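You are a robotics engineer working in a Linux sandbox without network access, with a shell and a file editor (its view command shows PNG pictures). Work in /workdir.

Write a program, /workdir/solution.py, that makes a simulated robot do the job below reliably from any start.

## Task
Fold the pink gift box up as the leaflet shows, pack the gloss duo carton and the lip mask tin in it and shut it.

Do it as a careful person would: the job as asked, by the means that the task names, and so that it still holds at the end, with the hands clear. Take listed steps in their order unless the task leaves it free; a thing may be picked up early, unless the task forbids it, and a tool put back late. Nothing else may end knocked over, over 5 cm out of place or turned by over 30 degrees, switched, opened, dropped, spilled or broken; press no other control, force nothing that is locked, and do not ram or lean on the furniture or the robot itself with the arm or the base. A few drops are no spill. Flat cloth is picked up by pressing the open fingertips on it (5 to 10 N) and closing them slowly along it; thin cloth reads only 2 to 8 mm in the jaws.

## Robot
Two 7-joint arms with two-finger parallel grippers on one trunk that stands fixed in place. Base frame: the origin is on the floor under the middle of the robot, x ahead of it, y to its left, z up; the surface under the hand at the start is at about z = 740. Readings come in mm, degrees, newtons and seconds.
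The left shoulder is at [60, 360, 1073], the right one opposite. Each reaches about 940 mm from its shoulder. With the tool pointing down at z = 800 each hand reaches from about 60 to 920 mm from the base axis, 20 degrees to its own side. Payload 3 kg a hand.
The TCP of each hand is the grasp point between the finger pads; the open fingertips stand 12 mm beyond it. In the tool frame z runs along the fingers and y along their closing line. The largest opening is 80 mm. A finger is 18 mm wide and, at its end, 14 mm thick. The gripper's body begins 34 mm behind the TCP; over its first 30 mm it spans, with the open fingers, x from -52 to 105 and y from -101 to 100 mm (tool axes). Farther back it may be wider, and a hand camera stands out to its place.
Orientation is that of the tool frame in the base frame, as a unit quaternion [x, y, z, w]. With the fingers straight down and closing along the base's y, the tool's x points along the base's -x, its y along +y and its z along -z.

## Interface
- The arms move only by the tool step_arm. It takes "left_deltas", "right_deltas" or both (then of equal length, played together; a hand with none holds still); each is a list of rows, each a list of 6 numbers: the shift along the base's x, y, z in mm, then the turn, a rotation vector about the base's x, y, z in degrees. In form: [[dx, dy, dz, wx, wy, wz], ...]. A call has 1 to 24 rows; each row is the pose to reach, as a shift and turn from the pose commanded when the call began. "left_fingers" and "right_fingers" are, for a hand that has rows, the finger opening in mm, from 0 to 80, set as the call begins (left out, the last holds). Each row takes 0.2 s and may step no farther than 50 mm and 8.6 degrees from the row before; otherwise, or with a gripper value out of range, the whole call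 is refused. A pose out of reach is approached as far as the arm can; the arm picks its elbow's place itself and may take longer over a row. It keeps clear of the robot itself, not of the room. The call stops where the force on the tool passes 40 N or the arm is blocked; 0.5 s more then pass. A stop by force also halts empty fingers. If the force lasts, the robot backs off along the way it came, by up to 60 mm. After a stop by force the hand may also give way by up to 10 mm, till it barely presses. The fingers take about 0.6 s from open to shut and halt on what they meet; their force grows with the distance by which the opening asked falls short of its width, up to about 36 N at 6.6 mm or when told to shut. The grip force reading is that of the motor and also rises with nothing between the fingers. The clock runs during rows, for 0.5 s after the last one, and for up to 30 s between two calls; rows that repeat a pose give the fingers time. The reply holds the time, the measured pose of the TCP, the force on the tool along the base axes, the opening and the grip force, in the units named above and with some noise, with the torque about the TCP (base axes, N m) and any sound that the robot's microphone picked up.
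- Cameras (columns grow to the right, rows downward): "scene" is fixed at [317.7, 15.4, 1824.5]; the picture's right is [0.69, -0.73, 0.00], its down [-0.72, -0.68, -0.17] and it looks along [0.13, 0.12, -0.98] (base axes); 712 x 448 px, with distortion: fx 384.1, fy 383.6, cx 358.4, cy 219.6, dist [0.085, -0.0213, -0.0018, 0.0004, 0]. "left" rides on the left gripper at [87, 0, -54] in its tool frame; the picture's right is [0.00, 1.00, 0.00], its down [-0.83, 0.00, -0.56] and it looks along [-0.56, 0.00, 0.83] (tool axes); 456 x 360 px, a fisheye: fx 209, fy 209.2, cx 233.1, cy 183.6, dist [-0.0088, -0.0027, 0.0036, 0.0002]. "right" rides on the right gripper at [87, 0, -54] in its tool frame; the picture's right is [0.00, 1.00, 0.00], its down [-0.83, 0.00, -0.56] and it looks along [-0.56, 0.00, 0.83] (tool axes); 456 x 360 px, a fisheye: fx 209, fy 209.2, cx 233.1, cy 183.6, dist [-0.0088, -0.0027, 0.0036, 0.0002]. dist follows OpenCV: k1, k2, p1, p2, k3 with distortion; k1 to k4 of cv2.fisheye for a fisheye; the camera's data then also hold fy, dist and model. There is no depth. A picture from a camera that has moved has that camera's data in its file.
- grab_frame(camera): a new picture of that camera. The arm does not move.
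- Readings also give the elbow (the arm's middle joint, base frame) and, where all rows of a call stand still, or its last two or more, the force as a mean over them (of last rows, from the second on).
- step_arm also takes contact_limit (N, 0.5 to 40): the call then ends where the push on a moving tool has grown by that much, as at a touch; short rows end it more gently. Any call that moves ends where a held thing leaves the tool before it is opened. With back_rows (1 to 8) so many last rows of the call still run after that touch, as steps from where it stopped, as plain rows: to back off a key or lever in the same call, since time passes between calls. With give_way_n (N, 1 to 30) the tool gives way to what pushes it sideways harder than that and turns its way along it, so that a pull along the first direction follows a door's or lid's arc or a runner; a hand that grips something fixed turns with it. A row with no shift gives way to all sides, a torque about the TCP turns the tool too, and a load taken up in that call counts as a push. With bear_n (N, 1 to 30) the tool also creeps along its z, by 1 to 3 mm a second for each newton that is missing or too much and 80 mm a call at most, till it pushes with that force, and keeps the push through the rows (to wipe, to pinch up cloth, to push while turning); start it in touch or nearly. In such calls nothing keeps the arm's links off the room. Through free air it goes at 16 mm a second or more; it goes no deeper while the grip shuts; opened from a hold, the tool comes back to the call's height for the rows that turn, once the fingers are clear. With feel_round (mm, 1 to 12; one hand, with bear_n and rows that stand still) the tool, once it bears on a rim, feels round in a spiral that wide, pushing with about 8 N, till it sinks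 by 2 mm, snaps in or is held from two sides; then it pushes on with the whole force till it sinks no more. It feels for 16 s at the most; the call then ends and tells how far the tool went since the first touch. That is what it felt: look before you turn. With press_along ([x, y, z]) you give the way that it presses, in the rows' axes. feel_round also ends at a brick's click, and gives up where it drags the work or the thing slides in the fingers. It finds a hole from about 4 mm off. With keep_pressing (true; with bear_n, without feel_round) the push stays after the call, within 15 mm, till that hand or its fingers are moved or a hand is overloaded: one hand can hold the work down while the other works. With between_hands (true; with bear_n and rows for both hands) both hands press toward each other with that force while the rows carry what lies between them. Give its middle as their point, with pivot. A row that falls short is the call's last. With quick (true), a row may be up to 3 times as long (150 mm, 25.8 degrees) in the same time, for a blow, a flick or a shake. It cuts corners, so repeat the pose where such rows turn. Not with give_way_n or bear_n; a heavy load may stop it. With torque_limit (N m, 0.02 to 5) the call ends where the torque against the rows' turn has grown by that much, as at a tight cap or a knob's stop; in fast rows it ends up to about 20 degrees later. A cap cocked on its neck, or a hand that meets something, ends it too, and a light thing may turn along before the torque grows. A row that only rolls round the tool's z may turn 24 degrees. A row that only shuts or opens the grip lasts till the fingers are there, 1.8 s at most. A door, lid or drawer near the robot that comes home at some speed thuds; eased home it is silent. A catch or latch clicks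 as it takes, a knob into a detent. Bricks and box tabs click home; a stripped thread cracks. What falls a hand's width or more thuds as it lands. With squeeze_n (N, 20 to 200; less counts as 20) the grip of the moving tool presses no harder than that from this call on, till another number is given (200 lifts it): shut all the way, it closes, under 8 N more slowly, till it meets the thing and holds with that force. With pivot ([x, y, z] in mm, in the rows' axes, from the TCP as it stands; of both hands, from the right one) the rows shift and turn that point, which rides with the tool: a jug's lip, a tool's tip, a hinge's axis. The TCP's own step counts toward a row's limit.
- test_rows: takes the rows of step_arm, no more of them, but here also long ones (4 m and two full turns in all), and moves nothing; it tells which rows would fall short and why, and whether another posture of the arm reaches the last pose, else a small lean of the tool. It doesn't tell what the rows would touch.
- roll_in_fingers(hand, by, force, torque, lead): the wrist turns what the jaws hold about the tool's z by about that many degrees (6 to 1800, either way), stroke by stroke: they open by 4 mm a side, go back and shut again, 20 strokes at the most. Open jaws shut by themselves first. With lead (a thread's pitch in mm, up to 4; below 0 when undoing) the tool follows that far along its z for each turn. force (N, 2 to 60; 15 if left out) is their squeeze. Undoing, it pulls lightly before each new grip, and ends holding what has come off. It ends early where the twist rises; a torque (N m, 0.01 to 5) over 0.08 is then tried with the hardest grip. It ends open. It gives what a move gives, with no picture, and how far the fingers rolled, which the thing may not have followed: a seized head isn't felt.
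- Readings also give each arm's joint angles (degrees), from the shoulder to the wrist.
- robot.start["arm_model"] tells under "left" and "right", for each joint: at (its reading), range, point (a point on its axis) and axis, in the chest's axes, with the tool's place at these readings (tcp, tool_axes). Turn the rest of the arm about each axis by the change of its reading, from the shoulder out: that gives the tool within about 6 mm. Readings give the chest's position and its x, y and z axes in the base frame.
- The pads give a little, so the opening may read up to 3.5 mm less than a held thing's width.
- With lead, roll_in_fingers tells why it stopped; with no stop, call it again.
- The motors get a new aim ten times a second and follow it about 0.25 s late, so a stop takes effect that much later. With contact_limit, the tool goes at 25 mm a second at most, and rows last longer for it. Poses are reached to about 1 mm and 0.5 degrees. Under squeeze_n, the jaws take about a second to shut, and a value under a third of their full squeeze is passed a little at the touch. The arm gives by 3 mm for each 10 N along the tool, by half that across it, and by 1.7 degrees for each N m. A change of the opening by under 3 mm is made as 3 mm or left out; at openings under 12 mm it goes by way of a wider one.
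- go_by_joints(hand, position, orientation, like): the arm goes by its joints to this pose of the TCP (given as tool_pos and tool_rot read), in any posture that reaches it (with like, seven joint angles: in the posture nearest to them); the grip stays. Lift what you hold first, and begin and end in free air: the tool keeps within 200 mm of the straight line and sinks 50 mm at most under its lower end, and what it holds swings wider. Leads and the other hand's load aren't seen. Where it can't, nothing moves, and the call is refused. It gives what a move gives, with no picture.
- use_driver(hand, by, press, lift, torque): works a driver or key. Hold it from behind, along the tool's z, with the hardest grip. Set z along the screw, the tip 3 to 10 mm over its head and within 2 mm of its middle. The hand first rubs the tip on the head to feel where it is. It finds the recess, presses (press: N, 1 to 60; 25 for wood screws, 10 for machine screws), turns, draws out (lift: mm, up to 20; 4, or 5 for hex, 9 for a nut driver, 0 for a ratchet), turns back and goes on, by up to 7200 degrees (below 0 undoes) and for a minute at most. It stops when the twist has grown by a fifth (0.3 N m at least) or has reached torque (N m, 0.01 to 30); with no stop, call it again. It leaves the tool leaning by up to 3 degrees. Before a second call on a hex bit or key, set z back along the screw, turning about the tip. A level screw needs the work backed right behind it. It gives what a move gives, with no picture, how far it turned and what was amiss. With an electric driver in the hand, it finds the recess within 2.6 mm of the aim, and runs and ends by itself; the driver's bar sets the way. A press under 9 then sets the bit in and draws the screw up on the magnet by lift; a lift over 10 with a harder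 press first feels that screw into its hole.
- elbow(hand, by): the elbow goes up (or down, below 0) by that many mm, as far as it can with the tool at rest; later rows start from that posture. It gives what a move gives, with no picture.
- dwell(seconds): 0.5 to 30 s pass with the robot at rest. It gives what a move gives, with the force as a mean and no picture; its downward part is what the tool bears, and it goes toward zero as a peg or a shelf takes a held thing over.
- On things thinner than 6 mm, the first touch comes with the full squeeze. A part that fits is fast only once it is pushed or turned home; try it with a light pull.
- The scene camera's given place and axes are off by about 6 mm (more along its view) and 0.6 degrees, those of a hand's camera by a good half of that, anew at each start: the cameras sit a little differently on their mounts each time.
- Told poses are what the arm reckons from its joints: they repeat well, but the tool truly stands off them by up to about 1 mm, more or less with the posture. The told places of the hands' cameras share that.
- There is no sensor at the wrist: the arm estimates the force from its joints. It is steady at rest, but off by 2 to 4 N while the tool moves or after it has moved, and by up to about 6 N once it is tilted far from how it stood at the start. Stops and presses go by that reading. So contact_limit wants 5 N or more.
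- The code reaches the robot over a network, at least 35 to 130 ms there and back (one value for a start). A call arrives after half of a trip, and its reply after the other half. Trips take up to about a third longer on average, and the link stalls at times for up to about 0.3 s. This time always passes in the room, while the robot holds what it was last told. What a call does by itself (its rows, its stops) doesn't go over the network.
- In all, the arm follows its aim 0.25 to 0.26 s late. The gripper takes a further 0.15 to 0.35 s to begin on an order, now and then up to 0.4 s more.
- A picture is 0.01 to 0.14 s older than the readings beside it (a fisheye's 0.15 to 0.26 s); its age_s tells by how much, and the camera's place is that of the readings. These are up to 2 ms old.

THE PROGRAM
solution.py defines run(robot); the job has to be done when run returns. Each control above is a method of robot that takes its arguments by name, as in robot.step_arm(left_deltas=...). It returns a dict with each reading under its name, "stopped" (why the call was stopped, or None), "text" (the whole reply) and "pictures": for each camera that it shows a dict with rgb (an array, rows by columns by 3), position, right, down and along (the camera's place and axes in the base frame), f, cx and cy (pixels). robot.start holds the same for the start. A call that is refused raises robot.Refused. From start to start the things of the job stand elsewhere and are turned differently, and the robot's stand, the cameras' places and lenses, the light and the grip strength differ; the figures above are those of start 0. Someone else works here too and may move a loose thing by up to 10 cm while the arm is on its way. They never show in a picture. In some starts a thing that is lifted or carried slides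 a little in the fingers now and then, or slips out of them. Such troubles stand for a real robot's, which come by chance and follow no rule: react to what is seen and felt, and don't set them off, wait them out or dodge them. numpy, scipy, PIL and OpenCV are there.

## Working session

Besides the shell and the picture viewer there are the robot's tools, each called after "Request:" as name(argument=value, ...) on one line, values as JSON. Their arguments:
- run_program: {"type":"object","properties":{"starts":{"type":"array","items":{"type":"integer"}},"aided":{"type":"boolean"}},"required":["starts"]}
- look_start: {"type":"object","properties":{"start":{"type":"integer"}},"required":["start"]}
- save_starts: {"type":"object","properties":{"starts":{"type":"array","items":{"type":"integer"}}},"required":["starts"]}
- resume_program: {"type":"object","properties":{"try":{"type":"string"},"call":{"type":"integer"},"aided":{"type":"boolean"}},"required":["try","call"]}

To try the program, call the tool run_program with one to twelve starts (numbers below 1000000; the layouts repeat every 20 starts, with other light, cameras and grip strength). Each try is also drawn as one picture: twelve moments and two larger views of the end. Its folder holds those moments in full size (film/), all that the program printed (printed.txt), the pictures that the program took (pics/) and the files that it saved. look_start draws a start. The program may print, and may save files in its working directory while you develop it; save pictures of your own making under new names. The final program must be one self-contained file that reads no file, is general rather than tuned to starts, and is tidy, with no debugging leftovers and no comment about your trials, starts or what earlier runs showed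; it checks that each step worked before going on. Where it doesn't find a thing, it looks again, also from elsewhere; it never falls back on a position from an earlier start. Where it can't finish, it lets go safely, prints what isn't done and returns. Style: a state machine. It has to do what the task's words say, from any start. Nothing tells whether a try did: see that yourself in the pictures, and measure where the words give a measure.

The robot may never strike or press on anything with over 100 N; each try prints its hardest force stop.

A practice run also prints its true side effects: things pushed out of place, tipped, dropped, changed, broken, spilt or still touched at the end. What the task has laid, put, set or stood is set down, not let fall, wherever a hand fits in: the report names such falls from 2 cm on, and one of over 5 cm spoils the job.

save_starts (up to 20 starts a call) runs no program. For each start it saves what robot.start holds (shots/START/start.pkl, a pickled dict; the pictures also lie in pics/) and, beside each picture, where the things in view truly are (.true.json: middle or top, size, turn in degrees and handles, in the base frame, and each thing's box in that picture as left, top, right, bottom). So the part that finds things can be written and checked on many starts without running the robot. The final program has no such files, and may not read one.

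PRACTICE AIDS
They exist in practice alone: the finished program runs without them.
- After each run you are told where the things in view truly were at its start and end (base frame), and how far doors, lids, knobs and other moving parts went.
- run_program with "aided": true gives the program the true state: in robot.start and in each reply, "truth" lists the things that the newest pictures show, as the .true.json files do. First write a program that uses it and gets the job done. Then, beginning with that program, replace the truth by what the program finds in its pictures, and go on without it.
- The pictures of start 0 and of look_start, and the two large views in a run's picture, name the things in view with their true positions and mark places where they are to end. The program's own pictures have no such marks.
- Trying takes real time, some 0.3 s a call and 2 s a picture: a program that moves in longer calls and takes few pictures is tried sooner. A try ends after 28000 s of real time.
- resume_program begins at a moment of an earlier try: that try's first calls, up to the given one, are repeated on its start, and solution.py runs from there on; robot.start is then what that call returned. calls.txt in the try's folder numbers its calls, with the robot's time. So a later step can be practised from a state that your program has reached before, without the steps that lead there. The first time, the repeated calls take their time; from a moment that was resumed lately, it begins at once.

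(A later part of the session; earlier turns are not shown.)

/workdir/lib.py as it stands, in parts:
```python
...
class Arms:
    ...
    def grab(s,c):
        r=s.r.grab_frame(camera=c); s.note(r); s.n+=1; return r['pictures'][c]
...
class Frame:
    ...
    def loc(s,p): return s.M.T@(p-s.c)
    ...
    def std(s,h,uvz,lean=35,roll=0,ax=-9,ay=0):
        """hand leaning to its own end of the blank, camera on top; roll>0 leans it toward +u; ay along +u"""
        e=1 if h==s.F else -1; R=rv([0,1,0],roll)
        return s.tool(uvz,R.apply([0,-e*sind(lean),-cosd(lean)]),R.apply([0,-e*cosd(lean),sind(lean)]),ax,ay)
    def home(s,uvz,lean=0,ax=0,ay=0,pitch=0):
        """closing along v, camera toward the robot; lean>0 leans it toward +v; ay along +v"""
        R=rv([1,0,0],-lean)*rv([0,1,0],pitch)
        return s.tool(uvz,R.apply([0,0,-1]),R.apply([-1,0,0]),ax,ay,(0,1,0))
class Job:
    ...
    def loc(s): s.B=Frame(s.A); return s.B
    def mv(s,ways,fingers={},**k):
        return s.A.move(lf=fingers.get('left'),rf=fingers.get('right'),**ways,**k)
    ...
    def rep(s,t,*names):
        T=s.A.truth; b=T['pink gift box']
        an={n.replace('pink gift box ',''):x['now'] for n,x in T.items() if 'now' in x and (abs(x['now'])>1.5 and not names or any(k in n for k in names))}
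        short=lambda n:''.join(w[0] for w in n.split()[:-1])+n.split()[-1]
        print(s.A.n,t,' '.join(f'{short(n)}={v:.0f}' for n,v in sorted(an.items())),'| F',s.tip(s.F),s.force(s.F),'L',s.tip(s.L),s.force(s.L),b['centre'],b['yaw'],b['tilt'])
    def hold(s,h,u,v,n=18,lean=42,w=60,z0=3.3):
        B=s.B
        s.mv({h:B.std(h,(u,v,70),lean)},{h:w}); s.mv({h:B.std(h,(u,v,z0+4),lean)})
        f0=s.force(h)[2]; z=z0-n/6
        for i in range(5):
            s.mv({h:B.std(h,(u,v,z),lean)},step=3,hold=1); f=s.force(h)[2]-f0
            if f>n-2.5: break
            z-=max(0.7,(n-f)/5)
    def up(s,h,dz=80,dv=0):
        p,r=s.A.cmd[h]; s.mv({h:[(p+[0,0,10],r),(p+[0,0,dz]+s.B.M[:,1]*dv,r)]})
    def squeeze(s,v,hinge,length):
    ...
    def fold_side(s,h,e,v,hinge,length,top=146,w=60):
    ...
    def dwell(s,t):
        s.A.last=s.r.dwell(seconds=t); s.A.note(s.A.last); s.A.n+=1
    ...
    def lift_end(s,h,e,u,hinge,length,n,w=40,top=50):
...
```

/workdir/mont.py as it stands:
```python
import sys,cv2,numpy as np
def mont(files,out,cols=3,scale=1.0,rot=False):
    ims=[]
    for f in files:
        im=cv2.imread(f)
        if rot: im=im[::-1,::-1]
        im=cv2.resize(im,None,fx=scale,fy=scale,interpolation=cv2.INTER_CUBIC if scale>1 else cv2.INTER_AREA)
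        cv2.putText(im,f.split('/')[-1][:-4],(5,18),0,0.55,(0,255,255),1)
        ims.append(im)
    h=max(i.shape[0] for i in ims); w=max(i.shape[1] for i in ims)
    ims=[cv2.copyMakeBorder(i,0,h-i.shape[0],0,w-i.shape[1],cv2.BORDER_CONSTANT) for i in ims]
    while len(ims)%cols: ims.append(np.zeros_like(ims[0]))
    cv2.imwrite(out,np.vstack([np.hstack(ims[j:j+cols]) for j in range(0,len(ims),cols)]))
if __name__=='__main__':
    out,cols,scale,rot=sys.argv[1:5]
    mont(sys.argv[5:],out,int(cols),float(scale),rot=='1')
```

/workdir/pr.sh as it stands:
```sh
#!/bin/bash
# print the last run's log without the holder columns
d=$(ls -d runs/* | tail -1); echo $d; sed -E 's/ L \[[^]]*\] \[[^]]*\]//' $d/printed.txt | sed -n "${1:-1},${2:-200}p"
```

Request:
run_program(starts=[0], aided=true)

```text
start 0: the program ran to its end; ended at 202 s after 103 calls; force stops 0; side effects: gift box front is still touched; gift box inner is still touched; gift box back is still touched; picture: runs/029_start0/film.png
truly, at the start (base frame, mm): pink gift box middle [541.0, 72.0, 741.0], turned 180.0 degrees; gloss duo carton middle [520.0, 392.0, 749.0], turned 59.0 degrees; pink gift box inside top [541.0, 70.0, 743.0], turned 180.0 degrees; lip mask tin middle [532.0, -317.0, 749.0], turned -88.0 degrees; pink gift box left lid wing middle [645.0, -135.0, 741.0], turned to 0.0 degrees (shut 90.0, open 0.0); pink gift box lid flap middle [541.0, -226.0, 741.0], turned to 0.0 degrees (shut 90.0, open 0.0); pink gift box lid middle [541.0, -132.0, 741.0], turned to 0.0 degrees (shut 90.0, open 0.0); pink gift box left back ear middle [655.0, -32.0, 741.0], turned to 0.0 degrees (shut 90.0, open 0.0); pink gift box back wall middle [541.0, -33.0, 741.0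], turned to -0.0 degrees (shut 90.0, open 0.0); pink gift box inner wall middle [541.0, 227.0, 741.0], turned to 0.0 degrees (shut 90.0, open 0.0); pink gift box wall top middle [541.0, 202.0, 741.0], turned to -0.0 degrees (shut 90.0, open 0.0); pink gift box right lid wing middle [437.0, -134.0, 741.0], turned to 0.0 degrees (shut 90.0, open 0.0); pink gift box front wall middle [541.0, 176.0, 741.0], turned to -0.0 degrees (shut 90.0, open 0.0); pink gift box left front ear middle [655.0, 178.0, 741.0], turned to -0.0 degrees (shut 90.0, open 0.0); pink gift box left side middle [655.0, 72.0, 741.0], turned to 0.0 degrees (shut 90.0, open 0.0); pink gift box right back ear middle [427.0, -32.0, 741.0], turned to 0.0 degrees (shut 90.0, open 0.0)
truly, at the end (base frame, mm): pink gift box middle [554.0, 76.0, 741.0], turned -178.0 degrees; gloss duo carton middle [520.0, 392.0, 749.0], turned 59.0 degrees; pink gift box inside top [554.0, 74.0, 743.0], turned -178.0 degrees; pink gift box inner wall middle [552.0, 135.0, 796.0], turned to 4.4 degrees (shut 90.0, open 0.0); pink gift box wall top middle [551.0, 159.0, 788.0], turned to 74.1 degrees (shut 90.0, open 0.0); pink gift box back wall middle [558.0, -28.0, 741.0], turned to -0.1 degrees (shut 90.0, open 0.0); pink gift box front wall middle [550.0, 160.0, 764.0], turned to 83.8 degrees (shut 90.0, open 0.0); pink gift box left front ear middle [617.0, 153.0, 768.0], turned to 98.5 degrees (shut 90.0, open 0.0); pink gift box right front ear middle [485.0, 148.0, 767.0], turned to 97.0 degrees (shut 90.0, open 0.0); pink gift box lid middle [563.0, -127.0, 742.0], turned to 0.8 degrees (shut 90.0, open 0.0); pink gift box right back ear middle [488.0, -5.0, 767.0], turned to 89.3 degrees (shut 90.0, open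 0.0); pink gift box left back ear middle [627.0, -2.0, 767.0], turned to 84.7 degrees (shut 90.0, open 0.0); pink gift box left side middle [648.0, 80.0, 764.0], turned to 82.4 degrees (shut 90.0, open 0.0); pink gift box right side middle [460.0, 72.0, 764.0], turned to 83.0 degrees (shut 90.0, open 0.0); pink gift box right lid wing middle [459.0, -134.0, 742.0], turned to 0.2 degrees (shut 90.0, open 0.0); pink gift box left lid wing middle [667.0, -126.0, 742.0], turned to 0.1 degrees (shut 90.0, open 0.0)
truly, parts that move: pink gift box left lid wing turns from 90 (shut) to 0 (open) degrees: 0 at the start, 0 to 0.1 on the way, 0.1 at the end; pink gift box lid flap turns from 90 (shut) to 0 (open) degrees: 0 at the start, 0 to 0 on the way, 0 at the end; pink gift box lid turns from 90 (shut) to 0 (open) degrees: 0 at the start, 0 to 0.8 on the way, 0.8 at the end; pink gift box left back ear turns from 90 (shut) to 0 (open) degrees: 0 at the start, -17 to 147.4 on the way, 84.7 at the end; pink gift box back wall turns from 90 (shut) to 0 (open) degrees: -0 at the start, -0.7 to 0.1 on the way, -0.1 at the end; pink gift box inner wall turns from 90 (shut) to 0 (open) degrees: 0 at the start, -2.6 to 16.7 on the way, 4.4 at the end; pink gift box wall top turns from 90 (shut) to 0 (open) degrees: -0 at the start, -0 to 134.2 on the way, 74.1 at the end; pink gift box right lid wing turns from 90 (shut) to 0 (open) degrees: 0 at the start, 0 to 0.2 on the way, 0.2 at the end
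3 -117.4    8.6] [-2.3 -3.8 25.8] [554.0, 76.0, 741.0] -178.0 0
81 50 bwall=-0 fwall=3 iwall=10 lfear=85 lside=83 rfear=86 rside=83 wtop=31 | F [  0.  131.   37.1] [0.  4.3 2.5] L [  -1.2 -117.3    8.6] [-1.9 -3.4 25.5] [554.0, 77.0, 741.0] -178.0 0
82 90 bwall=-0 fwall=8 iwall=15 lfear=85 lside=83 rfear=86 rside=83 wtop=58 | F [  0.1 103.6  47.9] [-0.6  5.6  2.7] L [  -1.2 -117.4    8.6] [-2.  -3.4 25.3] [554.0, 76.0, 741.0] -178.0 0
83 120 bwall=-0 fwall=7 iwall=14 lfear=85 lside=83 rfear=86 rside=83 wtop=96 | F [ 0. 83. 46.] [0.3 3.5 2.9] L [  -1.2 -117.4    8.6] [-1.9 -3.5 25.3] [554.0, 76.0, 741.0] -178.0 0
85 top bwall=-0 fwall=4 iwall=12 lfear=89 lside=83 rfear=89 rside=83 wtop=134 | F [ 0.1 67.3 31.9] [-0.1  3.8  2.9] L [  -1.1 -117.4    8.6] [-1.7 -3.3 25.4] [554.0, 76.0, 741.0] -178.0 0
86 off bwall=-0 fwall=1 iwall=5 lfear=85 lside=83 rfear=86 rside=83 wtop=77 | F [ -0.8 124.7  47.7] [ 1.8 -0.6  1.8] L [  -1.1 -117.4    8.6] [-2.1 -3.6 25.9] [554.0, 77.0, 741.0] -178.0 0
90 grip bwall=-0 fwall=0 iwall=6 lfear=85 lside=83 rfear=86 rside=83 wtop=76 | F [ -0.6 128.   14.9] [ 1.  -2.2  1.2] L [   0.1 -116.3    8.6] [-1.2 -2.7 25.4] [554.0, 77.0, 742.0] -178.0 0
2.6
93 carried bwall=0 fwall=84 iwall=-3 lfear=88 lside=82 rfear=89 rside=83 wtop=37 | F [ 0.4 78.  58. ] [1.  4.2 0. ] L [   0.2 -116.9    8.6] [-0.9 -3.8 25. ] [554.0, 76.0, 742.0] -178.0 0
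95 off bwall=-0 fwall=45 iwall=3 lfear=85 lside=82 rfear=86 rside=83 wtop=60 | F [  0.  109.4 111.3] [0.8 0.6 0.5] L [   0.2 -116.9    8.6] [-0.3 -4.  24.3] [554.0, 76.0, 741.0] -178.0 0
98 v125 bwall=-0 fwall=56 iwall=4 lfear=85 lside=82 rfear=86 rside=83 wtop=80 | F [ -0.4 104.9  47.2] [ 1.9 -0.3  2. ] L [   0.3 -115.8    8.6] [-0.6 -3.4 25. ] [554.0, 76.0, 741.0] -178.0 0
99 v110 bwall=-0 fwall=60 iwall=5 lfear=85 lside=82 rfear=86 rside=83 wtop=87 | F [-0.6 88.9 47.5] [0.5 0.2 1.8] L [   0.3 -115.8    8.6] [-0.7 -3.4 24.7] [554.0, 76.0, 741.0] -178.0 0
100 v98 bwall=-0 fwall=65 iwall=5 lfear=90 lside=82 rfear=88 rside=83 wtop=89 | F [-0.1 77.2 47. ] [-0.2  1.3  1.4] L [   0.3 -115.8    8.6] [-0.5 -3.4 24.8] [554.0, 76.0, 741.0] -178.0 0
101 v90 bwall=-0 fwall=75 iwall=5 lfear=93 lside=82 rfear=92 rside=83 wtop=82 | F [-0.4 70.8 47.3] [0.6 4.2 1.9] L [   0.3 -115.8    8.6] [-0.6 -3.5 24.9] [554.0, 76.0, 741.0] -178.0 0
102 v84 bwall=-0 fwall=84 iwall=4 lfear=98 lside=82 rfear=97 rside=83 wtop=74 | F [ 0.1 65.2 47.5] [2.4 5.5 1.5] L [   0.3 -115.8    8.6] [-0.7 -3.7 25. ] [554.0, 76.0, 741.0] -178.0 0
```

```bash
cd /workdir && ./pr.sh 1 45 | sed -E 's/\| F.*\] \[(.*)\] \[/ \1 [/' | cut -c1-150
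```

```text
runs/029_start0
4 push   13.6  0.3  1.5 [541.0, 72.0, 741.0] -180.0 0
6 arc lside=51 rside=44  12.5  1.1  9.1 [543.0, 74.0, 741.0] -180.0 0
7 off lside=21 rside=17  0.4 1.2 1.  [546.0, 74.0, 741.0] -180.0 0
15 hold lside=21 rside=17  -3.9  0.4 20.  [546.0, 74.0, 741.0] -180.0 0
18 90 lside=21 rside=81   0.3 -0.5 18.9 [548.0, 74.0, 742.0] -179.0 0
20 top lside=21 rbear=-19 rfear=-19 rside=145   0.8 -0.7 18.7 [548.0, 74.0, 741.0] -179.0 0
21 off lside=21 rbear=-6 rfear=-5 rside=83   0.8 -0.7 18.3 [548.0, 74.0, 741.0] -179.0 0
24 90 lside=87 rbear=-6 rfear=-5 rside=83  -0.9 -0.7 19.5 [547.0, 73.0, 742.0] -180.0 0
26 top lbear=-17 lfear=-17 lside=144 rbear=-6 rfear=-5 rside=83  -0.8 -0.5 19.3 [547.0, 73.0, 741.0] -180.0 0
27 off lbear=-4 lfear=-3 lside=82 rbear=-6 rfear=-5 rside=83  -0.9 -0.4 19.2 [547.0, 73.0, 741.0] -180.0 0
31 ear90 lbear=80 lfear=-3 lside=92 rbear=-6 rfear=-5 rside=83  -1.   0.  19.3 [547.0, 74.0, 742.0] 180.0 0
33 top lbear=147 lfear=-3 lside=81 rbear=-6 rfear=-5 rside=83  -1.   0.1 19.4 [547.0, 74.0, 742.0] 180.0 0
34 off lbear=85 lfear=-3 lside=78 rbear=-6 rfear=-5 rside=83  -0.5 -0.1 18.8 [547.0, 74.0, 742.0] 180.0 0
37 ear90 lbear=85 lfear=-3 lside=78 rbear=75 rfear=-5 rside=92   1.9  4.2 18.6 [554.0, 78.0, 742.0] -178.0 0
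39 top lbear=85 lfear=-3 lside=78 rbear=154 rfear=-5 rside=78   1.8  4.  18.7 [553.0, 78.0, 742.0] -178.0 0
40 off lbear=85 lfear=-3 lside=78 rbear=89 rfear=-5 rside=76   2.8  3.4 17.3 [553.0, 78.0, 742.0] -178.0 0
43 sides lbear=85 lfear=-3 lside=78 rbear=89 rfear=-5 rside=76   1.5 -0.7  0.7 [552.0, 77.0, 742.0] -178.0 0
50 hold lbear=85 lfear=-3 lside=78 rbear=89 rfear=-5 rside=76  1.5 0.5 1.4 [552.0, 77.0, 741.0] -178.0 0
53 ear90 lbear=85 lfear=-3 lside=78 rbear=89 rfear=83 rside=91  -0.8  0.7  1.5 [553.0, 77.0, 742.0] -178.0 0
55 top lbear=85 lfear=-3 lside=78 rbear=89 rfear=148 rside=81  0.9 1.  1.9 [553.0, 77.0, 742.0] -178.0 0
56 off lbear=85 lfear=-3 lside=78 rbear=89 rfear=86 rside=78   0.9 -0.   1.9 [553.0, 77.0, 742.0] -178.0 0
59 nudged lside=78 rside=83  0.8 0.1 1.2 [553.0, 77.0, 741.0] -178.0 0
62 ear90 lbear=85 lfear=83 lside=91 rbear=89 rfear=86 rside=83  2.6 0.4 1.6 [553.0, 77.0, 742.0] -178.0 0
64 top lbear=85 lfear=148 lside=82 rbear=89 rfear=86 rside=83  0.6 0.1 1.7 [554.0, 77.0, 742.0] -178.0 0
65 off lbear=85 lfear=85 lside=79 rbear=89 rfear=86 rside=83  -0.1 -0.1  1.2 [554.0, 77.0, 742.0] -178.0 0
68 nudged lside=83 rside=83   1.5 -0.3  1.6 [553.0, 78.0, 741.0] -177.0 0
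70 ears lbear=85 lfear=85 lside=83 rbear=89 rfear=86 rside=83   1.5 -0.3  1.6 [553.0, 78.0, 741.0] -177.0 0
74 at lbear=85 lfear=85 lside=83 rbear=89 rfear=86 rside=83  -1.8  1.4  6.9 [553.0, 78.0, 741.0] -177.0 0
75 push lbear=85 lfear=85 lside=83 rbear=89 rfear=86 rside=83  -1.1  9.1  7.5 [553.0, 78.0, 741.0] -177.0 0
76 up lbear=85 lfear=85 lside=83 rbear=89 rfear=86 rside=83   0.9 10.5  1.4 [553.0, 78.0, 741.0] -177.0 0
77 arc iwall=17 lbear=85 lfear=85 lside=83 rbear=89 rfear=86 rside=83 wtop=40  -0.5  7.3  6.2 [554.0, 76.0, 741.0] -178.0 0
78 off iwall=3 lbear=85 lfear=85 lside=83 rbear=89 rfear=86 rside=83 wtop=17  -0.4  0.1  1.5 [554.0, 76.0, 741.0] -178.0 0
81 50 bwall=-0 fwall=3 iwall=10 lfear=85 lside=83 rfear=86 rside=83 wtop=31  0.  4.3 2.5 [554.0, 77.0, 741.0] -178.0 0
82 90 bwall=-0 fwall=8 iwall=15 lfear=85 lside=83 rfear=86 rside=83 wtop=58  -0.6  5.6  2.7 [554.0, 76.0, 741.0] -178.0 0
83 120 bwall=-0 fwall=7 iwall=14 lfear=85 lside=83 rfear=86 rside=83 wtop=96  0.3 3.5 2.9 [554.0, 76.0, 741.0] -178.0 0
85 top bwall=-0 fwall=4 iwall=12 lfear=89 lside=83 rfear=89 rside=83 wtop=134  -0.1  3.8  2.9 [554.0, 76.0, 741.0] -178.0 0
86 off bwall=-0 fwall=1 iwall=5 lfear=85 lside=83 rfear=86 rside=83 wtop=77   1.8 -0.6  1.8 [554.0, 77.0, 741.0] -178.0 0
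90 grip bwall=-0 fwall=0 iwall=6 lfear=85 lside=83 rfear=86 rside=83 wtop=76   1.  -2.2  1.2 [554.0, 77.0, 742.0] -178.0 0
2.6
93 carried bwall=0 fwall=84 iwall=-3 lfear=88 lside=82 rfear=89 rside=83 wtop=37  1.  4.2 0.  [554.0, 76.0, 742.0] -178.0 0
95 off bwall=-0 fwall=45 iwall=3 lfear=85 lside=82 rfear=86 rside=83 wtop=60  0.8 0.6 0.5 [554.0, 76.0, 741.0] -178.0 0
98 v125 bwall=-0 fwall=56 iwall=4 lfear=85 lside=82 rfear=86 rside=83 wtop=80   1.9 -0.3  2.  [554.0, 76.0, 741.0] -178.0 0
99 v110 bwall=-0 fwall=60 iwall=5 lfear=85 lside=82 rfear=86 rside=83 wtop=87  0.5 0.2 1.8 [554.0, 76.0, 741.0] -178.0 0
100 v98 bwall=-0 fwall=65 iwall=5 lfear=90 lside=82 rfear=88 rside=83 wtop=89  -0.2  1.3  1.4 [554.0, 76.0, 741.0] -178.0 0
101 v90 bwall=-0 fwall=75 iwall=5 lfear=93 lside=82 rfear=92 rside=83 wtop=82  0.6 4.2 1.9 [554.0, 76.0, 741.0] -178.0 0
```

```bash
cd /workdir && cat > solution.py <<'E'
import sys, os
sys.path.insert(0,'/workdir')
from lib import *
def run(robot):
    J=Job(robot); F,L=J.F,J.L
    J.A.grab('scene'); J.A.grab(F); B=J.loc()
    N=('wall','front ear',' side')
    w=50
    P=lambda v,z,lean=35:B.home((0,v,z),lean,ay=w/2)
    J.mv({F:P(82,33)},step=4,hold=1); J.rep('v82',*N)
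    w=42
    J.mv({F:P(83,34)},{F:w},hold=3); J.rep('w42',*N)
    for z,lean in ((34,25),(34,17),(34,10),(34,3),(30,0),(25,0),(20,0)):
        J.mv({F:P(83,z,lean)},step=4,turn=4,hold=1); J.rep(f'z{z} l{lean}',*N)
        if J.A.last['stopped']: return
    J.A.grab(F)
    for w in (34,28,22,16,10,4):
        J.mv({F:P(84,20,0)},{F:w},hold=4); J.rep(f'w{w} {J.A.last[F+"_gripper_width"]}',*N)
    J.A.grab(F)
    J.mv({},{F:40},hold=4); J.up(F); J.rep('end'); J.A.grab(F); J.A.grab(L)
E
cat > pr.sh <<'E'
#!/bin/bash
# print the last run's log without the holder columns
d=$(ls -d runs/* | tail -1); echo $d; sed -E 's/ L \[[^]]*\] \[[^]]*\]//; s/\.0([],])/\1/g; s/  +/ /g' $d/printed.txt | sed -n "${1:-1},${2:-200}p"
E
```

```text
(no output)
```

Request:
resume_program(try="029_start0", call=103, aided=true)

```text
start 0: the program ran to its end; ended at 228 s after 23 calls; force stops 0; side effects: gift box lid is still touched; picture: runs/030_start0/film.png
truly, at the start (base frame, mm): pink gift box middle [541.0, 72.0, 741.0], turned 180.0 degrees; gloss duo carton middle [520.0, 392.0, 749.0], turned 59.0 degrees; pink gift box inside top [541.0, 70.0, 743.0], turned 180.0 degrees; lip mask tin middle [532.0, -317.0, 749.0], turned -88.0 degrees; pink gift box left lid wing middle [645.0, -135.0, 741.0], turned to 0.0 degrees (shut 90.0, open 0.0); pink gift box lid flap middle [541.0, -226.0, 741.0], turned to 0.0 degrees (shut 90.0, open 0.0); pink gift box lid middle [541.0, -132.0, 741.0], turned to 0.0 degrees (shut 90.0, open 0.0); pink gift box left back ear middle [655.0, -32.0, 741.0], turned to 0.0 degrees (shut 90.0, open 0.0); pink gift box back wall middle [541.0, -33.0, 741.0], turned to -0.0 degrees (shut 90.0, open 0.0); pink gift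 box inner wall middle [541.0, 227.0, 741.0], turned to 0.0 degrees (shut 90.0, open 0.0); pink gift box wall top middle [541.0, 202.0, 741.0], turned to -0.0 degrees (shut 90.0, open 0.0); pink gift box right lid wing middle [437.0, -134.0, 741.0], turned to 0.0 degrees (shut 90.0, open 0.0); pink gift box front wall middle [541.0, 176.0, 741.0], turned to -0.0 degrees (shut 90.0, open 0.0); pink gift box left front ear middle [655.0, 178.0, 741.0], turned to -0.0 degrees (shut 90.0, open 0.0); pink gift box left side middle [655.0, 72.0, 741.0], turned to 0.0 degrees (shut 90.0, open 0.0); pink gift box right back ear middle [427.0, -32.0, 741.0], turned to 0.0 degrees (shut 90.0, open 0.0)
truly, at the end (base frame, mm): pink gift box middle [554.0, 85.0, 742.0], turned -178.0 degrees; gloss duo carton middle [520.0, 392.0, 749.0], turned 59.0 degrees; pink gift box inside top [554.0, 83.0, 743.0], turned -178.0 degrees; pink gift box back wall middle [558.0, -19.0, 741.0], turned to -0.0 degrees (shut 90.0, open 0.0); pink gift box inner wall middle [550.0, 169.0, 789.0], turned to 36.7 degrees (shut 90.0, open 0.0); pink gift box lid middle [561.0, -118.0, 741.0], turned to 0.0 degrees (shut 90.0, open 0.0); pink gift box wall top middle [549.0, 192.0, 780.0], turned to 73.6 degrees (shut 90.0, open 0.0); pink gift box left back ear middle [625.0, 7.0, 766.0], turned to 84.6 degrees (shut 90.0, open 0.0); pink gift box right back ear middle [488.0, 4.0, 766.0], turned to 89.1 degrees (shut 90.0, open 0.0); pink gift box front wall middle [550.0, 180.0, 759.0], turned to 52.4 degrees (shut 90.0, open 0.0); pink gift box left front ear middle [616.0, 168.0, 767.0], turned to 85.3 degrees (shut 90.0, open 0.0); pink gift box right front ear middle [485.0, 163.0, 767.0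], turned to 85.9 degrees (shut 90.0, open 0.0); pink gift box right lid wing middle [457.0, -125.0, 742.0], turned to 0.1 degrees (shut 90.0, open 0.0); pink gift box left lid wing middle [666.0, -117.0, 742.0], turned to 0.1 degrees (shut 90.0, open 0.0); pink gift box left side middle [647.0, 89.0, 764.0], turned to 84.4 degrees (shut 90.0, open 0.0); pink gift box right side middle [460.0, 81.0, 764.0], turned to 84.2 degrees (shut 90.0, open 0.0)
truly, parts that move: pink gift box left lid wing turns from 90 (shut) to 0 (open) degrees: 0 at the start, 0 to 0.1 on the way, 0.1 at the end; pink gift box lid flap turns from 90 (shut) to 0 (open) degrees: 0 at the start, 0 to 0 on the way, 0 at the end; pink gift box lid turns from 90 (shut) to 0 (open) degrees: 0 at the start, 0 to 0.8 on the way, 0 at the end; pink gift box left back ear turns from 90 (shut) to 0 (open) degrees: 0 at the start, -17 to 147.4 on the way, 84.6 at the end; pink gift box back wall turns from 90 (shut) to 0 (open) degrees: -0 at the start, -0.7 to 0.2 on the way, -0 at the end; pink gift box inner wall turns from 90 (shut) to 0 (open) degrees: 0 at the start, -2.6 to 66.3 on the way, 36.7 at the end; pink gift box wall top turns from 90 (shut) to 0 (open) degrees: -0 at the start, -0 to 134.2 on the way, 73.6 at the end; pink gift box right lid wing turns from 90 (shut) to 0 (open) degrees: 0 at the start, 0 to 0.2 on the way, 0.1 at the end
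101 lside=92 rfear=101 rside=92 wtop=92 | F [-0.1 60.9 37.1] [-0.8  3.7  6.5] L [   0.3 -115.7    8.8] [-0.2 -3.2 24.5] [554.0, 76.0, 741.0] -178.0 0
9 z30 l0 bwall=-0 fwall=91 iwall=18 lfear=100 lside=92 rfear=100 rside=92 wtop=91 | F [ 0.2 60.9 34.9] [-3.1  6.6 13. ] L [   0.3 -115.7    8.8] [ 0.1 -3.1 24.3] [554.0, 76.0, 741.0] -178.0 0
10 z25 l0 bwall=-0 fwall=91 iwall=28 lfear=99 lside=92 rfear=99 rside=92 wtop=88 | F [ 1.  61.2 30.2] [ 0.5  5.  12.5] L [   0.3 -115.7    8.8] [-0.  -3.3 24.6] [554.0, 76.0, 741.0] -178.0 0
11 z20 l0 bwall=-0 fwall=91 iwall=26 lfear=94 lside=92 rfear=94 rside=92 wtop=99 | F [ 0.6 61.2 22. ] [-1.3  4.7  6.4] L [   0.3 -115.7    8.8] [-0.8 -4.  25.5] [554.0, 76.0, 741.0] -178.0 0
13 w34 35.2 bwall=-0 fwall=91 iwall=34 lfear=93 lside=92 rfear=93 rside=92 wtop=99 | F [ 0.6 64.9 20.9] [1.1 3.2 4.9] L [   0.3 -115.7    8.8] [-0.2 -3.9 24.6] [554.0, 76.0, 741.0] -178.0 0
  # 14 ['stopped in row 3 (left hand): the held thing left the tool; the commanded pose is now the measured one']
STOP stopped in row 3 (left hand): the held thing left the tool; the commanded pose is now the measured one
14 w28 26.6 bwall=0 fwall=91 iwall=46 lfear=92 lside=92 rfear=92 rside=92 wtop=99 | F [ 0.2 69.1 20.6] [0.2 0.4 1. ] L [   0.4 -116.4    9.2] [ 1.2 -0.8  1.5] [554.0, 76.0, 742.0] -178.0 0
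  # 15 ['stopped in row 3 (left hand): the held thing left the tool; the commanded pose is now the measured one']
STOP stopped in row 3 (left hand): the held thing left the tool; the commanded pose is now the measured one
15 w22 21.6 bwall=-0 fwall=90 iwall=55 lfear=91 lside=92 rfear=91 rside=92 wtop=99 | F [ 0.3 72.  20.8] [ 0.2 -0.1  1.3] L [   0.1 -116.     9.3] [3.3 1.2 0.3] [554.0, 76.0, 741.0] -178.0 0
16 w16 19.8 bwall=0 fwall=90 iwall=59 lfear=90 lside=92 rfear=90 rside=92 wtop=98 | F [ 0.3 76.  20.9] [0.8 0.2 4. ] L [   0.2 -116.     9.4] [ 3.   1.  -0.1] [554.0, 79.0, 741.0] -178.0 0
17 w10 18.3 bwall=0 fwall=89 iwall=65 lfear=90 lside=90 rfear=90 rside=90 wtop=94 | F [ 0.7 78.7 21.6] [0.6 0.5 4.2] L [   0.2 -115.9    9.3] [ 3.1  0.9 -0.3] [554.0, 80.0, 742.0] -178.0 0
18 w4 18.3 bwall=0 fwall=89 iwall=66 lfear=90 lside=90 rfear=90 rside=90 wtop=94 | F [ 0.6 81.2 21.5] [ 0.3 -1.6  3.9] L [   0.2 -116.     9.4] [2.7 0.8 0.3] [554.0, 83.0, 742.0] -178.0 0
21 end fwall=52 iwall=37 lbear=85 lfear=85 lside=84 rbear=89 rfear=86 rside=89 wtop=74 | F [ 0.2 82.7 99.7] [-0.2  0.7  0.7] L [   0.2 -115.8    9.3] [ 1.6 -0.7  0.1] [554.0, 85.0, 742.0] -178.0 0
```

```bash
cd /workdir && ./pr.sh 1 8; ls runs/030_start0/pics | grep png; python mont.py tmp/m.png 2 1.5 0 $(ls runs/030_start0/pics/*.png | tail -4)
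```

```text
runs/030_start0
3 v82 bwall=-0 fwall=91 iwall=4 lfear=104 lside=82 rfear=103 rside=83 wtop=67 | F [ 0. 61.6 47.6] [0.8 5.2 2.2] [554, 76, 741] -178.0 0
4 w42 bwall=0 fwall=91 iwall=4 lfear=104 lside=84 rfear=103 rside=84 wtop=69 | F [ 0.1 64.6 46.1] [0.9 2.2 1.4] [554, 76, 742] -178.0 0
5 z34 l25 bwall=-0 fwall=91 iwall=11 lfear=105 lside=85 rfear=104 rside=85 wtop=72 | F [ 0.2 63.3 44.2] [-0.9 3. 5.8] [554, 76, 741] -178.0 0
6 z34 l17 bwall=-0 fwall=91 iwall=8 lfear=103 lside=89 rfear=103 rside=89 wtop=83 | F [-0. 62. 40.6] [0.6 3. 4.4] [554, 76, 741] -178.0 0
7 z34 l10 bwall=-0 fwall=91 iwall=10 lfear=102 lside=90 rfear=102 rside=90 wtop=88 | F [-0. 61.4 38.5] [-0.6 2.9 5.3] [554, 76, 741] -178.0 0
8 z34 l3 bwall=-0 fwall=91 iwall=12 lfear=101 lside=92 rfear=101 rside=92 wtop=92 | F [-0.1 60.9 37.1] [-0.8 3.7 6.5] [554, 76, 741] -178.0 0
9 z30 l0 bwall=-0 fwall=91 iwall=18 lfear=100 lside=92 rfear=100 rside=92 wtop=91 | F [ 0.2 60.9 34.9] [-3.1 6.6 13. ] [554, 76, 741] -178.0 0
10 z25 l0 bwall=-0 fwall=91 iwall=28 lfear=99 lside=92 rfear=99 rside=92 wtop=88 | F [ 1. 61.2 30.2] [ 0.5 5. 12.5] [554, 76, 741] -178.0 0
131_left.png
132_scene.png
133_left.png
144_left.png
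151_left.png
155_left.png
156_right.png
```

View /workdir/tmp/m.png

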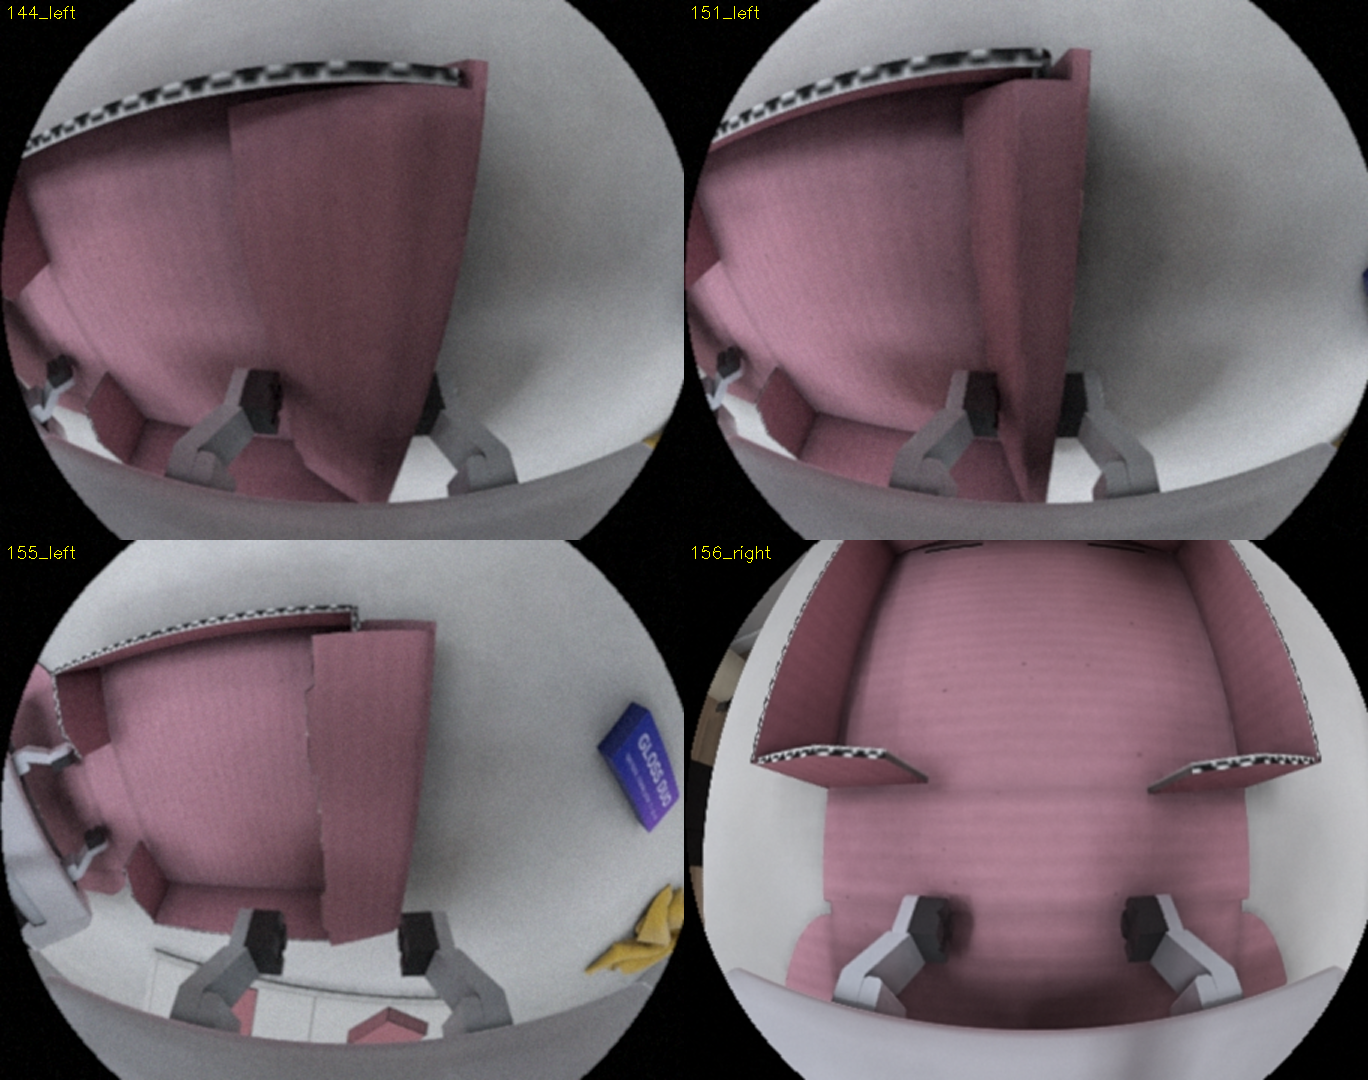

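```bash
cd /workdir && cat > solution.py <<'E'
import sys, os
sys.path.insert(0,'/workdir')
from lib import *
def run(robot):
    J=Job(robot); F,L=J.F,J.L
    J.A.grab('scene'); J.A.grab(F); B=J.loc()
    N=('wall','front ear',' side')
    def rep(t): J.rep(f'{t} w={J.A.last[F+"_gripper_width"]} g={J.A.last[F+"_grasp_force"]}',*N)
    C=lambda v,z:B.home((0,v,z))
    J.mv({F:C(72,20)},step=3); rep('shift')
    J.mv({},{F:26},hold=5); rep('w26')
    for z in (15,10,6):
        J.mv({F:C(71,z)},step=2,hold=1); rep(f'z{z}')
    J.mv({F:C(77,6)},step=3); rep('shift')
    J.mv({},{F:0},hold=8); rep('shut')
    J.dwell(2); rep('dwell'); J.A.grab(F)
    J.mv({},{F:40},hold=4); J.up(F); rep('end'); J.A.grab(F); J.A.grab(L)
E
```

```text
(no output)
```

Request:
resume_program(try="030_start0", call=115, aided=true)

```text
start 0: the program ran to its end; ended at 233 s after 15 calls; force stops 0; side effects: gift box back is still touched; picture: runs/031_start0/film.png
truly, at the start (base frame, mm): pink gift box middle [541.0, 72.0, 741.0], turned 180.0 degrees; gloss duo carton middle [520.0, 392.0, 749.0], turned 59.0 degrees; pink gift box inside top [541.0, 70.0, 743.0], turned 180.0 degrees; lip mask tin middle [532.0, -317.0, 749.0], turned -88.0 degrees; pink gift box left lid wing middle [645.0, -135.0, 741.0], turned to 0.0 degrees (shut 90.0, open 0.0); pink gift box lid flap middle [541.0, -226.0, 741.0], turned to 0.0 degrees (shut 90.0, open 0.0); pink gift box lid middle [541.0, -132.0, 741.0], turned to 0.0 degrees (shut 90.0, open 0.0); pink gift box left back ear middle [655.0, -32.0, 741.0], turned to 0.0 degrees (shut 90.0, open 0.0); pink gift box back wall middle [541.0, -33.0, 741.0], turned to -0.0 degrees (shut 90.0, open 0.0); pink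 gift box inner wall middle [541.0, 227.0, 741.0], turned to 0.0 degrees (shut 90.0, open 0.0); pink gift box wall top middle [541.0, 202.0, 741.0], turned to -0.0 degrees (shut 90.0, open 0.0); pink gift box right lid wing middle [437.0, -134.0, 741.0], turned to 0.0 degrees (shut 90.0, open 0.0); pink gift box front wall middle [541.0, 176.0, 741.0], turned to -0.0 degrees (shut 90.0, open 0.0); pink gift box left front ear middle [655.0, 178.0, 741.0], turned to -0.0 degrees (shut 90.0, open 0.0); pink gift box left side middle [655.0, 72.0, 741.0], turned to 0.0 degrees (shut 90.0, open 0.0); pink gift box right back ear middle [427.0, -32.0, 741.0], turned to 0.0 degrees (shut 90.0, open 0.0)
truly, at the end (base frame, mm): pink gift box middle [554.0, 76.0, 741.0], turned -178.0 degrees; gloss duo carton middle [520.0, 392.0, 749.0], turned 59.0 degrees; pink gift box inside top [554.0, 75.0, 743.0], turned -178.0 degrees; pink gift box back wall middle [559.0, -28.0, 741.0], turned to -0.1 degrees (shut 90.0, open 0.0); pink gift box wall top middle [551.0, 155.0, 787.0], turned to 81.0 degrees (shut 90.0, open 0.0); pink gift box inner wall middle [551.0, 151.0, 765.0], turned to 97.9 degrees (shut 90.0, open 0.0); pink gift box front wall middle [551.0, 158.0, 764.0], turned to 89.4 degrees (shut 90.0, open 0.0); pink gift box left back ear middle [624.0, -1.0, 764.0], turned to 84.7 degrees (shut 90.0, open 0.0); pink gift box right back ear middle [491.0, -5.0, 764.0], turned to 89.3 degrees (shut 90.0, open 0.0); pink gift box lid middle [563.0, -127.0, 742.0], turned to 0.8 degrees (shut 90.0, open 0.0); pink gift box left front ear middle [614.0, 157.0, 765.0], turned to 89.6 degrees (shut 90.0, open 0.0); pink gift box right front ear middle [488.0, 152.0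, 765.0], turned to 89.6 degrees (shut 90.0, open 0.0); pink gift box right lid wing middle [459.0, -134.0, 742.0], turned to 0.1 degrees (shut 90.0, open 0.0); pink gift box left lid wing middle [667.0, -125.0, 742.0], turned to 0.1 degrees (shut 90.0, open 0.0); pink gift box left side middle [646.0, 80.0, 764.0], turned to 88.7 degrees (shut 90.0, open 0.0); pink gift box right side middle [462.0, 72.0, 764.0], turned to 88.7 degrees (shut 90.0, open 0.0)
truly, parts that move: pink gift box left lid wing turns from 90 (shut) to 0 (open) degrees: 0 at the start, 0 to 0.1 on the way, 0.1 at the end; pink gift box lid flap turns from 90 (shut) to 0 (open) degrees: 0 at the start, 0 to 0 on the way, 0 at the end; pink gift box lid turns from 90 (shut) to 0 (open) degrees: 0 at the start, 0 to 0.8 on the way, 0.8 at the end; pink gift box left back ear turns from 90 (shut) to 0 (open) degrees: 0 at the start, 0 to 84.7 on the way, 84.7 at the end; pink gift box back wall turns from 90 (shut) to 0 (open) degrees: -0 at the start, -0.1 to 0.2 on the way, -0.1 at the end; pink gift box inner wall turns from 90 (shut) to 0 (open) degrees: 0 at the start, 0 to 109 on the way, 97.9 at the end; pink gift box wall top turns from 90 (shut) to 0 (open) degrees: -0 at the start, -0 to 99.2 on the way, 81 at the end; pink gift box right lid wing turns from 90 (shut) to 0 (open) degrees: 0 at the start, 0 to 0.2 on the way, 0.1 at the end
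3 shift w=42.9 g=2.0 bwall=-0 fwall=91 iwall=36 lfear=93 lside=92 rfear=93 rside=92 wtop=99 | F [-0.9 68.  18.8] [ 1.5 -4.8  2. ] L [   0.3 -115.7    8.8] [-1.7 -4.2 26.2] [554.0, 76.0, 741.0] -178.0 0
4 w26 w=26.6 g=2.6 bwall=-0 fwall=90 iwall=48 lfear=91 lside=92 rfear=91 rside=92 wtop=99 | F [-1.3 69.5 18.7] [-1.4 -2.2  4.5] L [   0.3 -115.7    8.8] [-0.1 -3.2 24.6] [554.0, 76.0, 741.0] -178.0 0
5 z15 w=26.8 g=2.7 bwall=-0 fwall=91 iwall=51 lfear=90 lside=92 rfear=90 rside=92 wtop=99 | F [-0.6 69.4 15. ] [0.9 0.7 7.5] L [   0.3 -115.7    8.8] [-0.2 -3.4 24.7] [554.0, 76.0, 741.0] -178.0 0
6 z10 w=26.6 g=2.8 bwall=-0 fwall=90 iwall=55 lfear=90 lside=92 rfear=90 rside=92 wtop=99 | F [-0.6 69.6  9.7] [0.8 0.1 5.9] L [   0.3 -115.6    8.8] [-0.1 -3.3 24.6] [554.0, 76.0, 741.0] -178.0 0
7 z6 w=27.3 g=4.7 bwall=-0 fwall=90 iwall=56 lfear=90 lside=92 rfear=90 rside=92 wtop=99 | F [-0.1 69.3  7.2] [-1.2  1.  10.5] L [   0.3 -115.6    8.8] [ 0.1 -3.2 24.4] [554.0, 76.0, 741.0] -178.0 0
8 shift w=27.5 g=4.8 bwall=-0 fwall=90 iwall=57 lfear=90 lside=92 rfear=90 rside=92 wtop=98 | F [-0.4 70.3  7. ] [  1.  -11.3   7.7] L [   0.2 -115.5    8.6] [-0.1 -2.2 23.6] [554.0, 77.0, 741.0] -178.0 0
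9 shut w=9.0 g=35.4 bwall=-0 fwall=90 iwall=109 lfear=90 lside=88 rfear=90 rside=88 wtop=71 | F [-0.  78.4  8.1] [-2.   7.8 14.1] L [   0.4 -115.8    8.6] [ 0.2 -2.3 23.7] [554.0, 76.0, 741.0] -178.0 0
10 dwell w=9.0 g=36.1 bwall=-0 fwall=90 iwall=108 lfear=90 lside=88 rfear=90 rside=88 wtop=72 | F [ 0.1 78.4  8.1] [-2.7  8.  12.5] L [   0.4 -115.9    8.6] [ 0.  -2.5 24. ] [554.0, 76.0, 741.0] -178.0 0
  # 12 ['heard: click, click']
13 end w=40.0 g=0.1 bwall=-0 fwall=89 iwall=98 lfear=90 lside=89 rfear=90 rside=89 wtop=81 | F [-0.4 75.2 83.8] [ 0.7  0.4 -0.2] L [   0.4 -115.8    8.6] [-0.6 -2.4 24.6] [554.0, 76.0, 741.0] -178.0 0
```

```bash
cd /workdir && cat > solution.py <<'E'
import sys, os
sys.path.insert(0,'/workdir')
from lib import *
def run(robot):
    J=Job(robot); F,L=J.F,J.L
    J.up(L); J.A.grab('scene'); B=J.loc()
    _rep=J.rep
    J.rep=lambda t,*n:_rep(t,'lid','back wall')
    J.mv({F:B.std(F,(100,-60,130)),L:B.std(L,(-100,-240,110))})
    J.A.grab(F); J.A.grab(L)
    J.squeeze(-210,87,35); J.A.grab('scene'); B=J.loc()
    J.mv({L:J.B.std(L,(-60,-290,100))})
    J.hold(F,0,-150,lean=33); J.rep('hold')
    J.fold_side(L,-1,-240,87,35,top=130); J.fold_side(L,1,-240,87,35,top=130)
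    J.mv({L:J.B.std(L,(0,-300,100))}); J.up(F); J.A.grab('scene'); B=J.loc(); J.rep('wings')
    J.mv({F:B.home((0,78,100)),L:B.home((0,-330,100),-5)},{F:40})
    J.mv({F:B.home((0,78,28))},step=15); J.mv({},{F:0},hold=5); J.rep('pinch')
    J.lift_end(L,-1,0,-280*-1,36,24,top=55)
    J.A.grab('scene'); J.A.grab(L)
E
```

```text
(no output)
```

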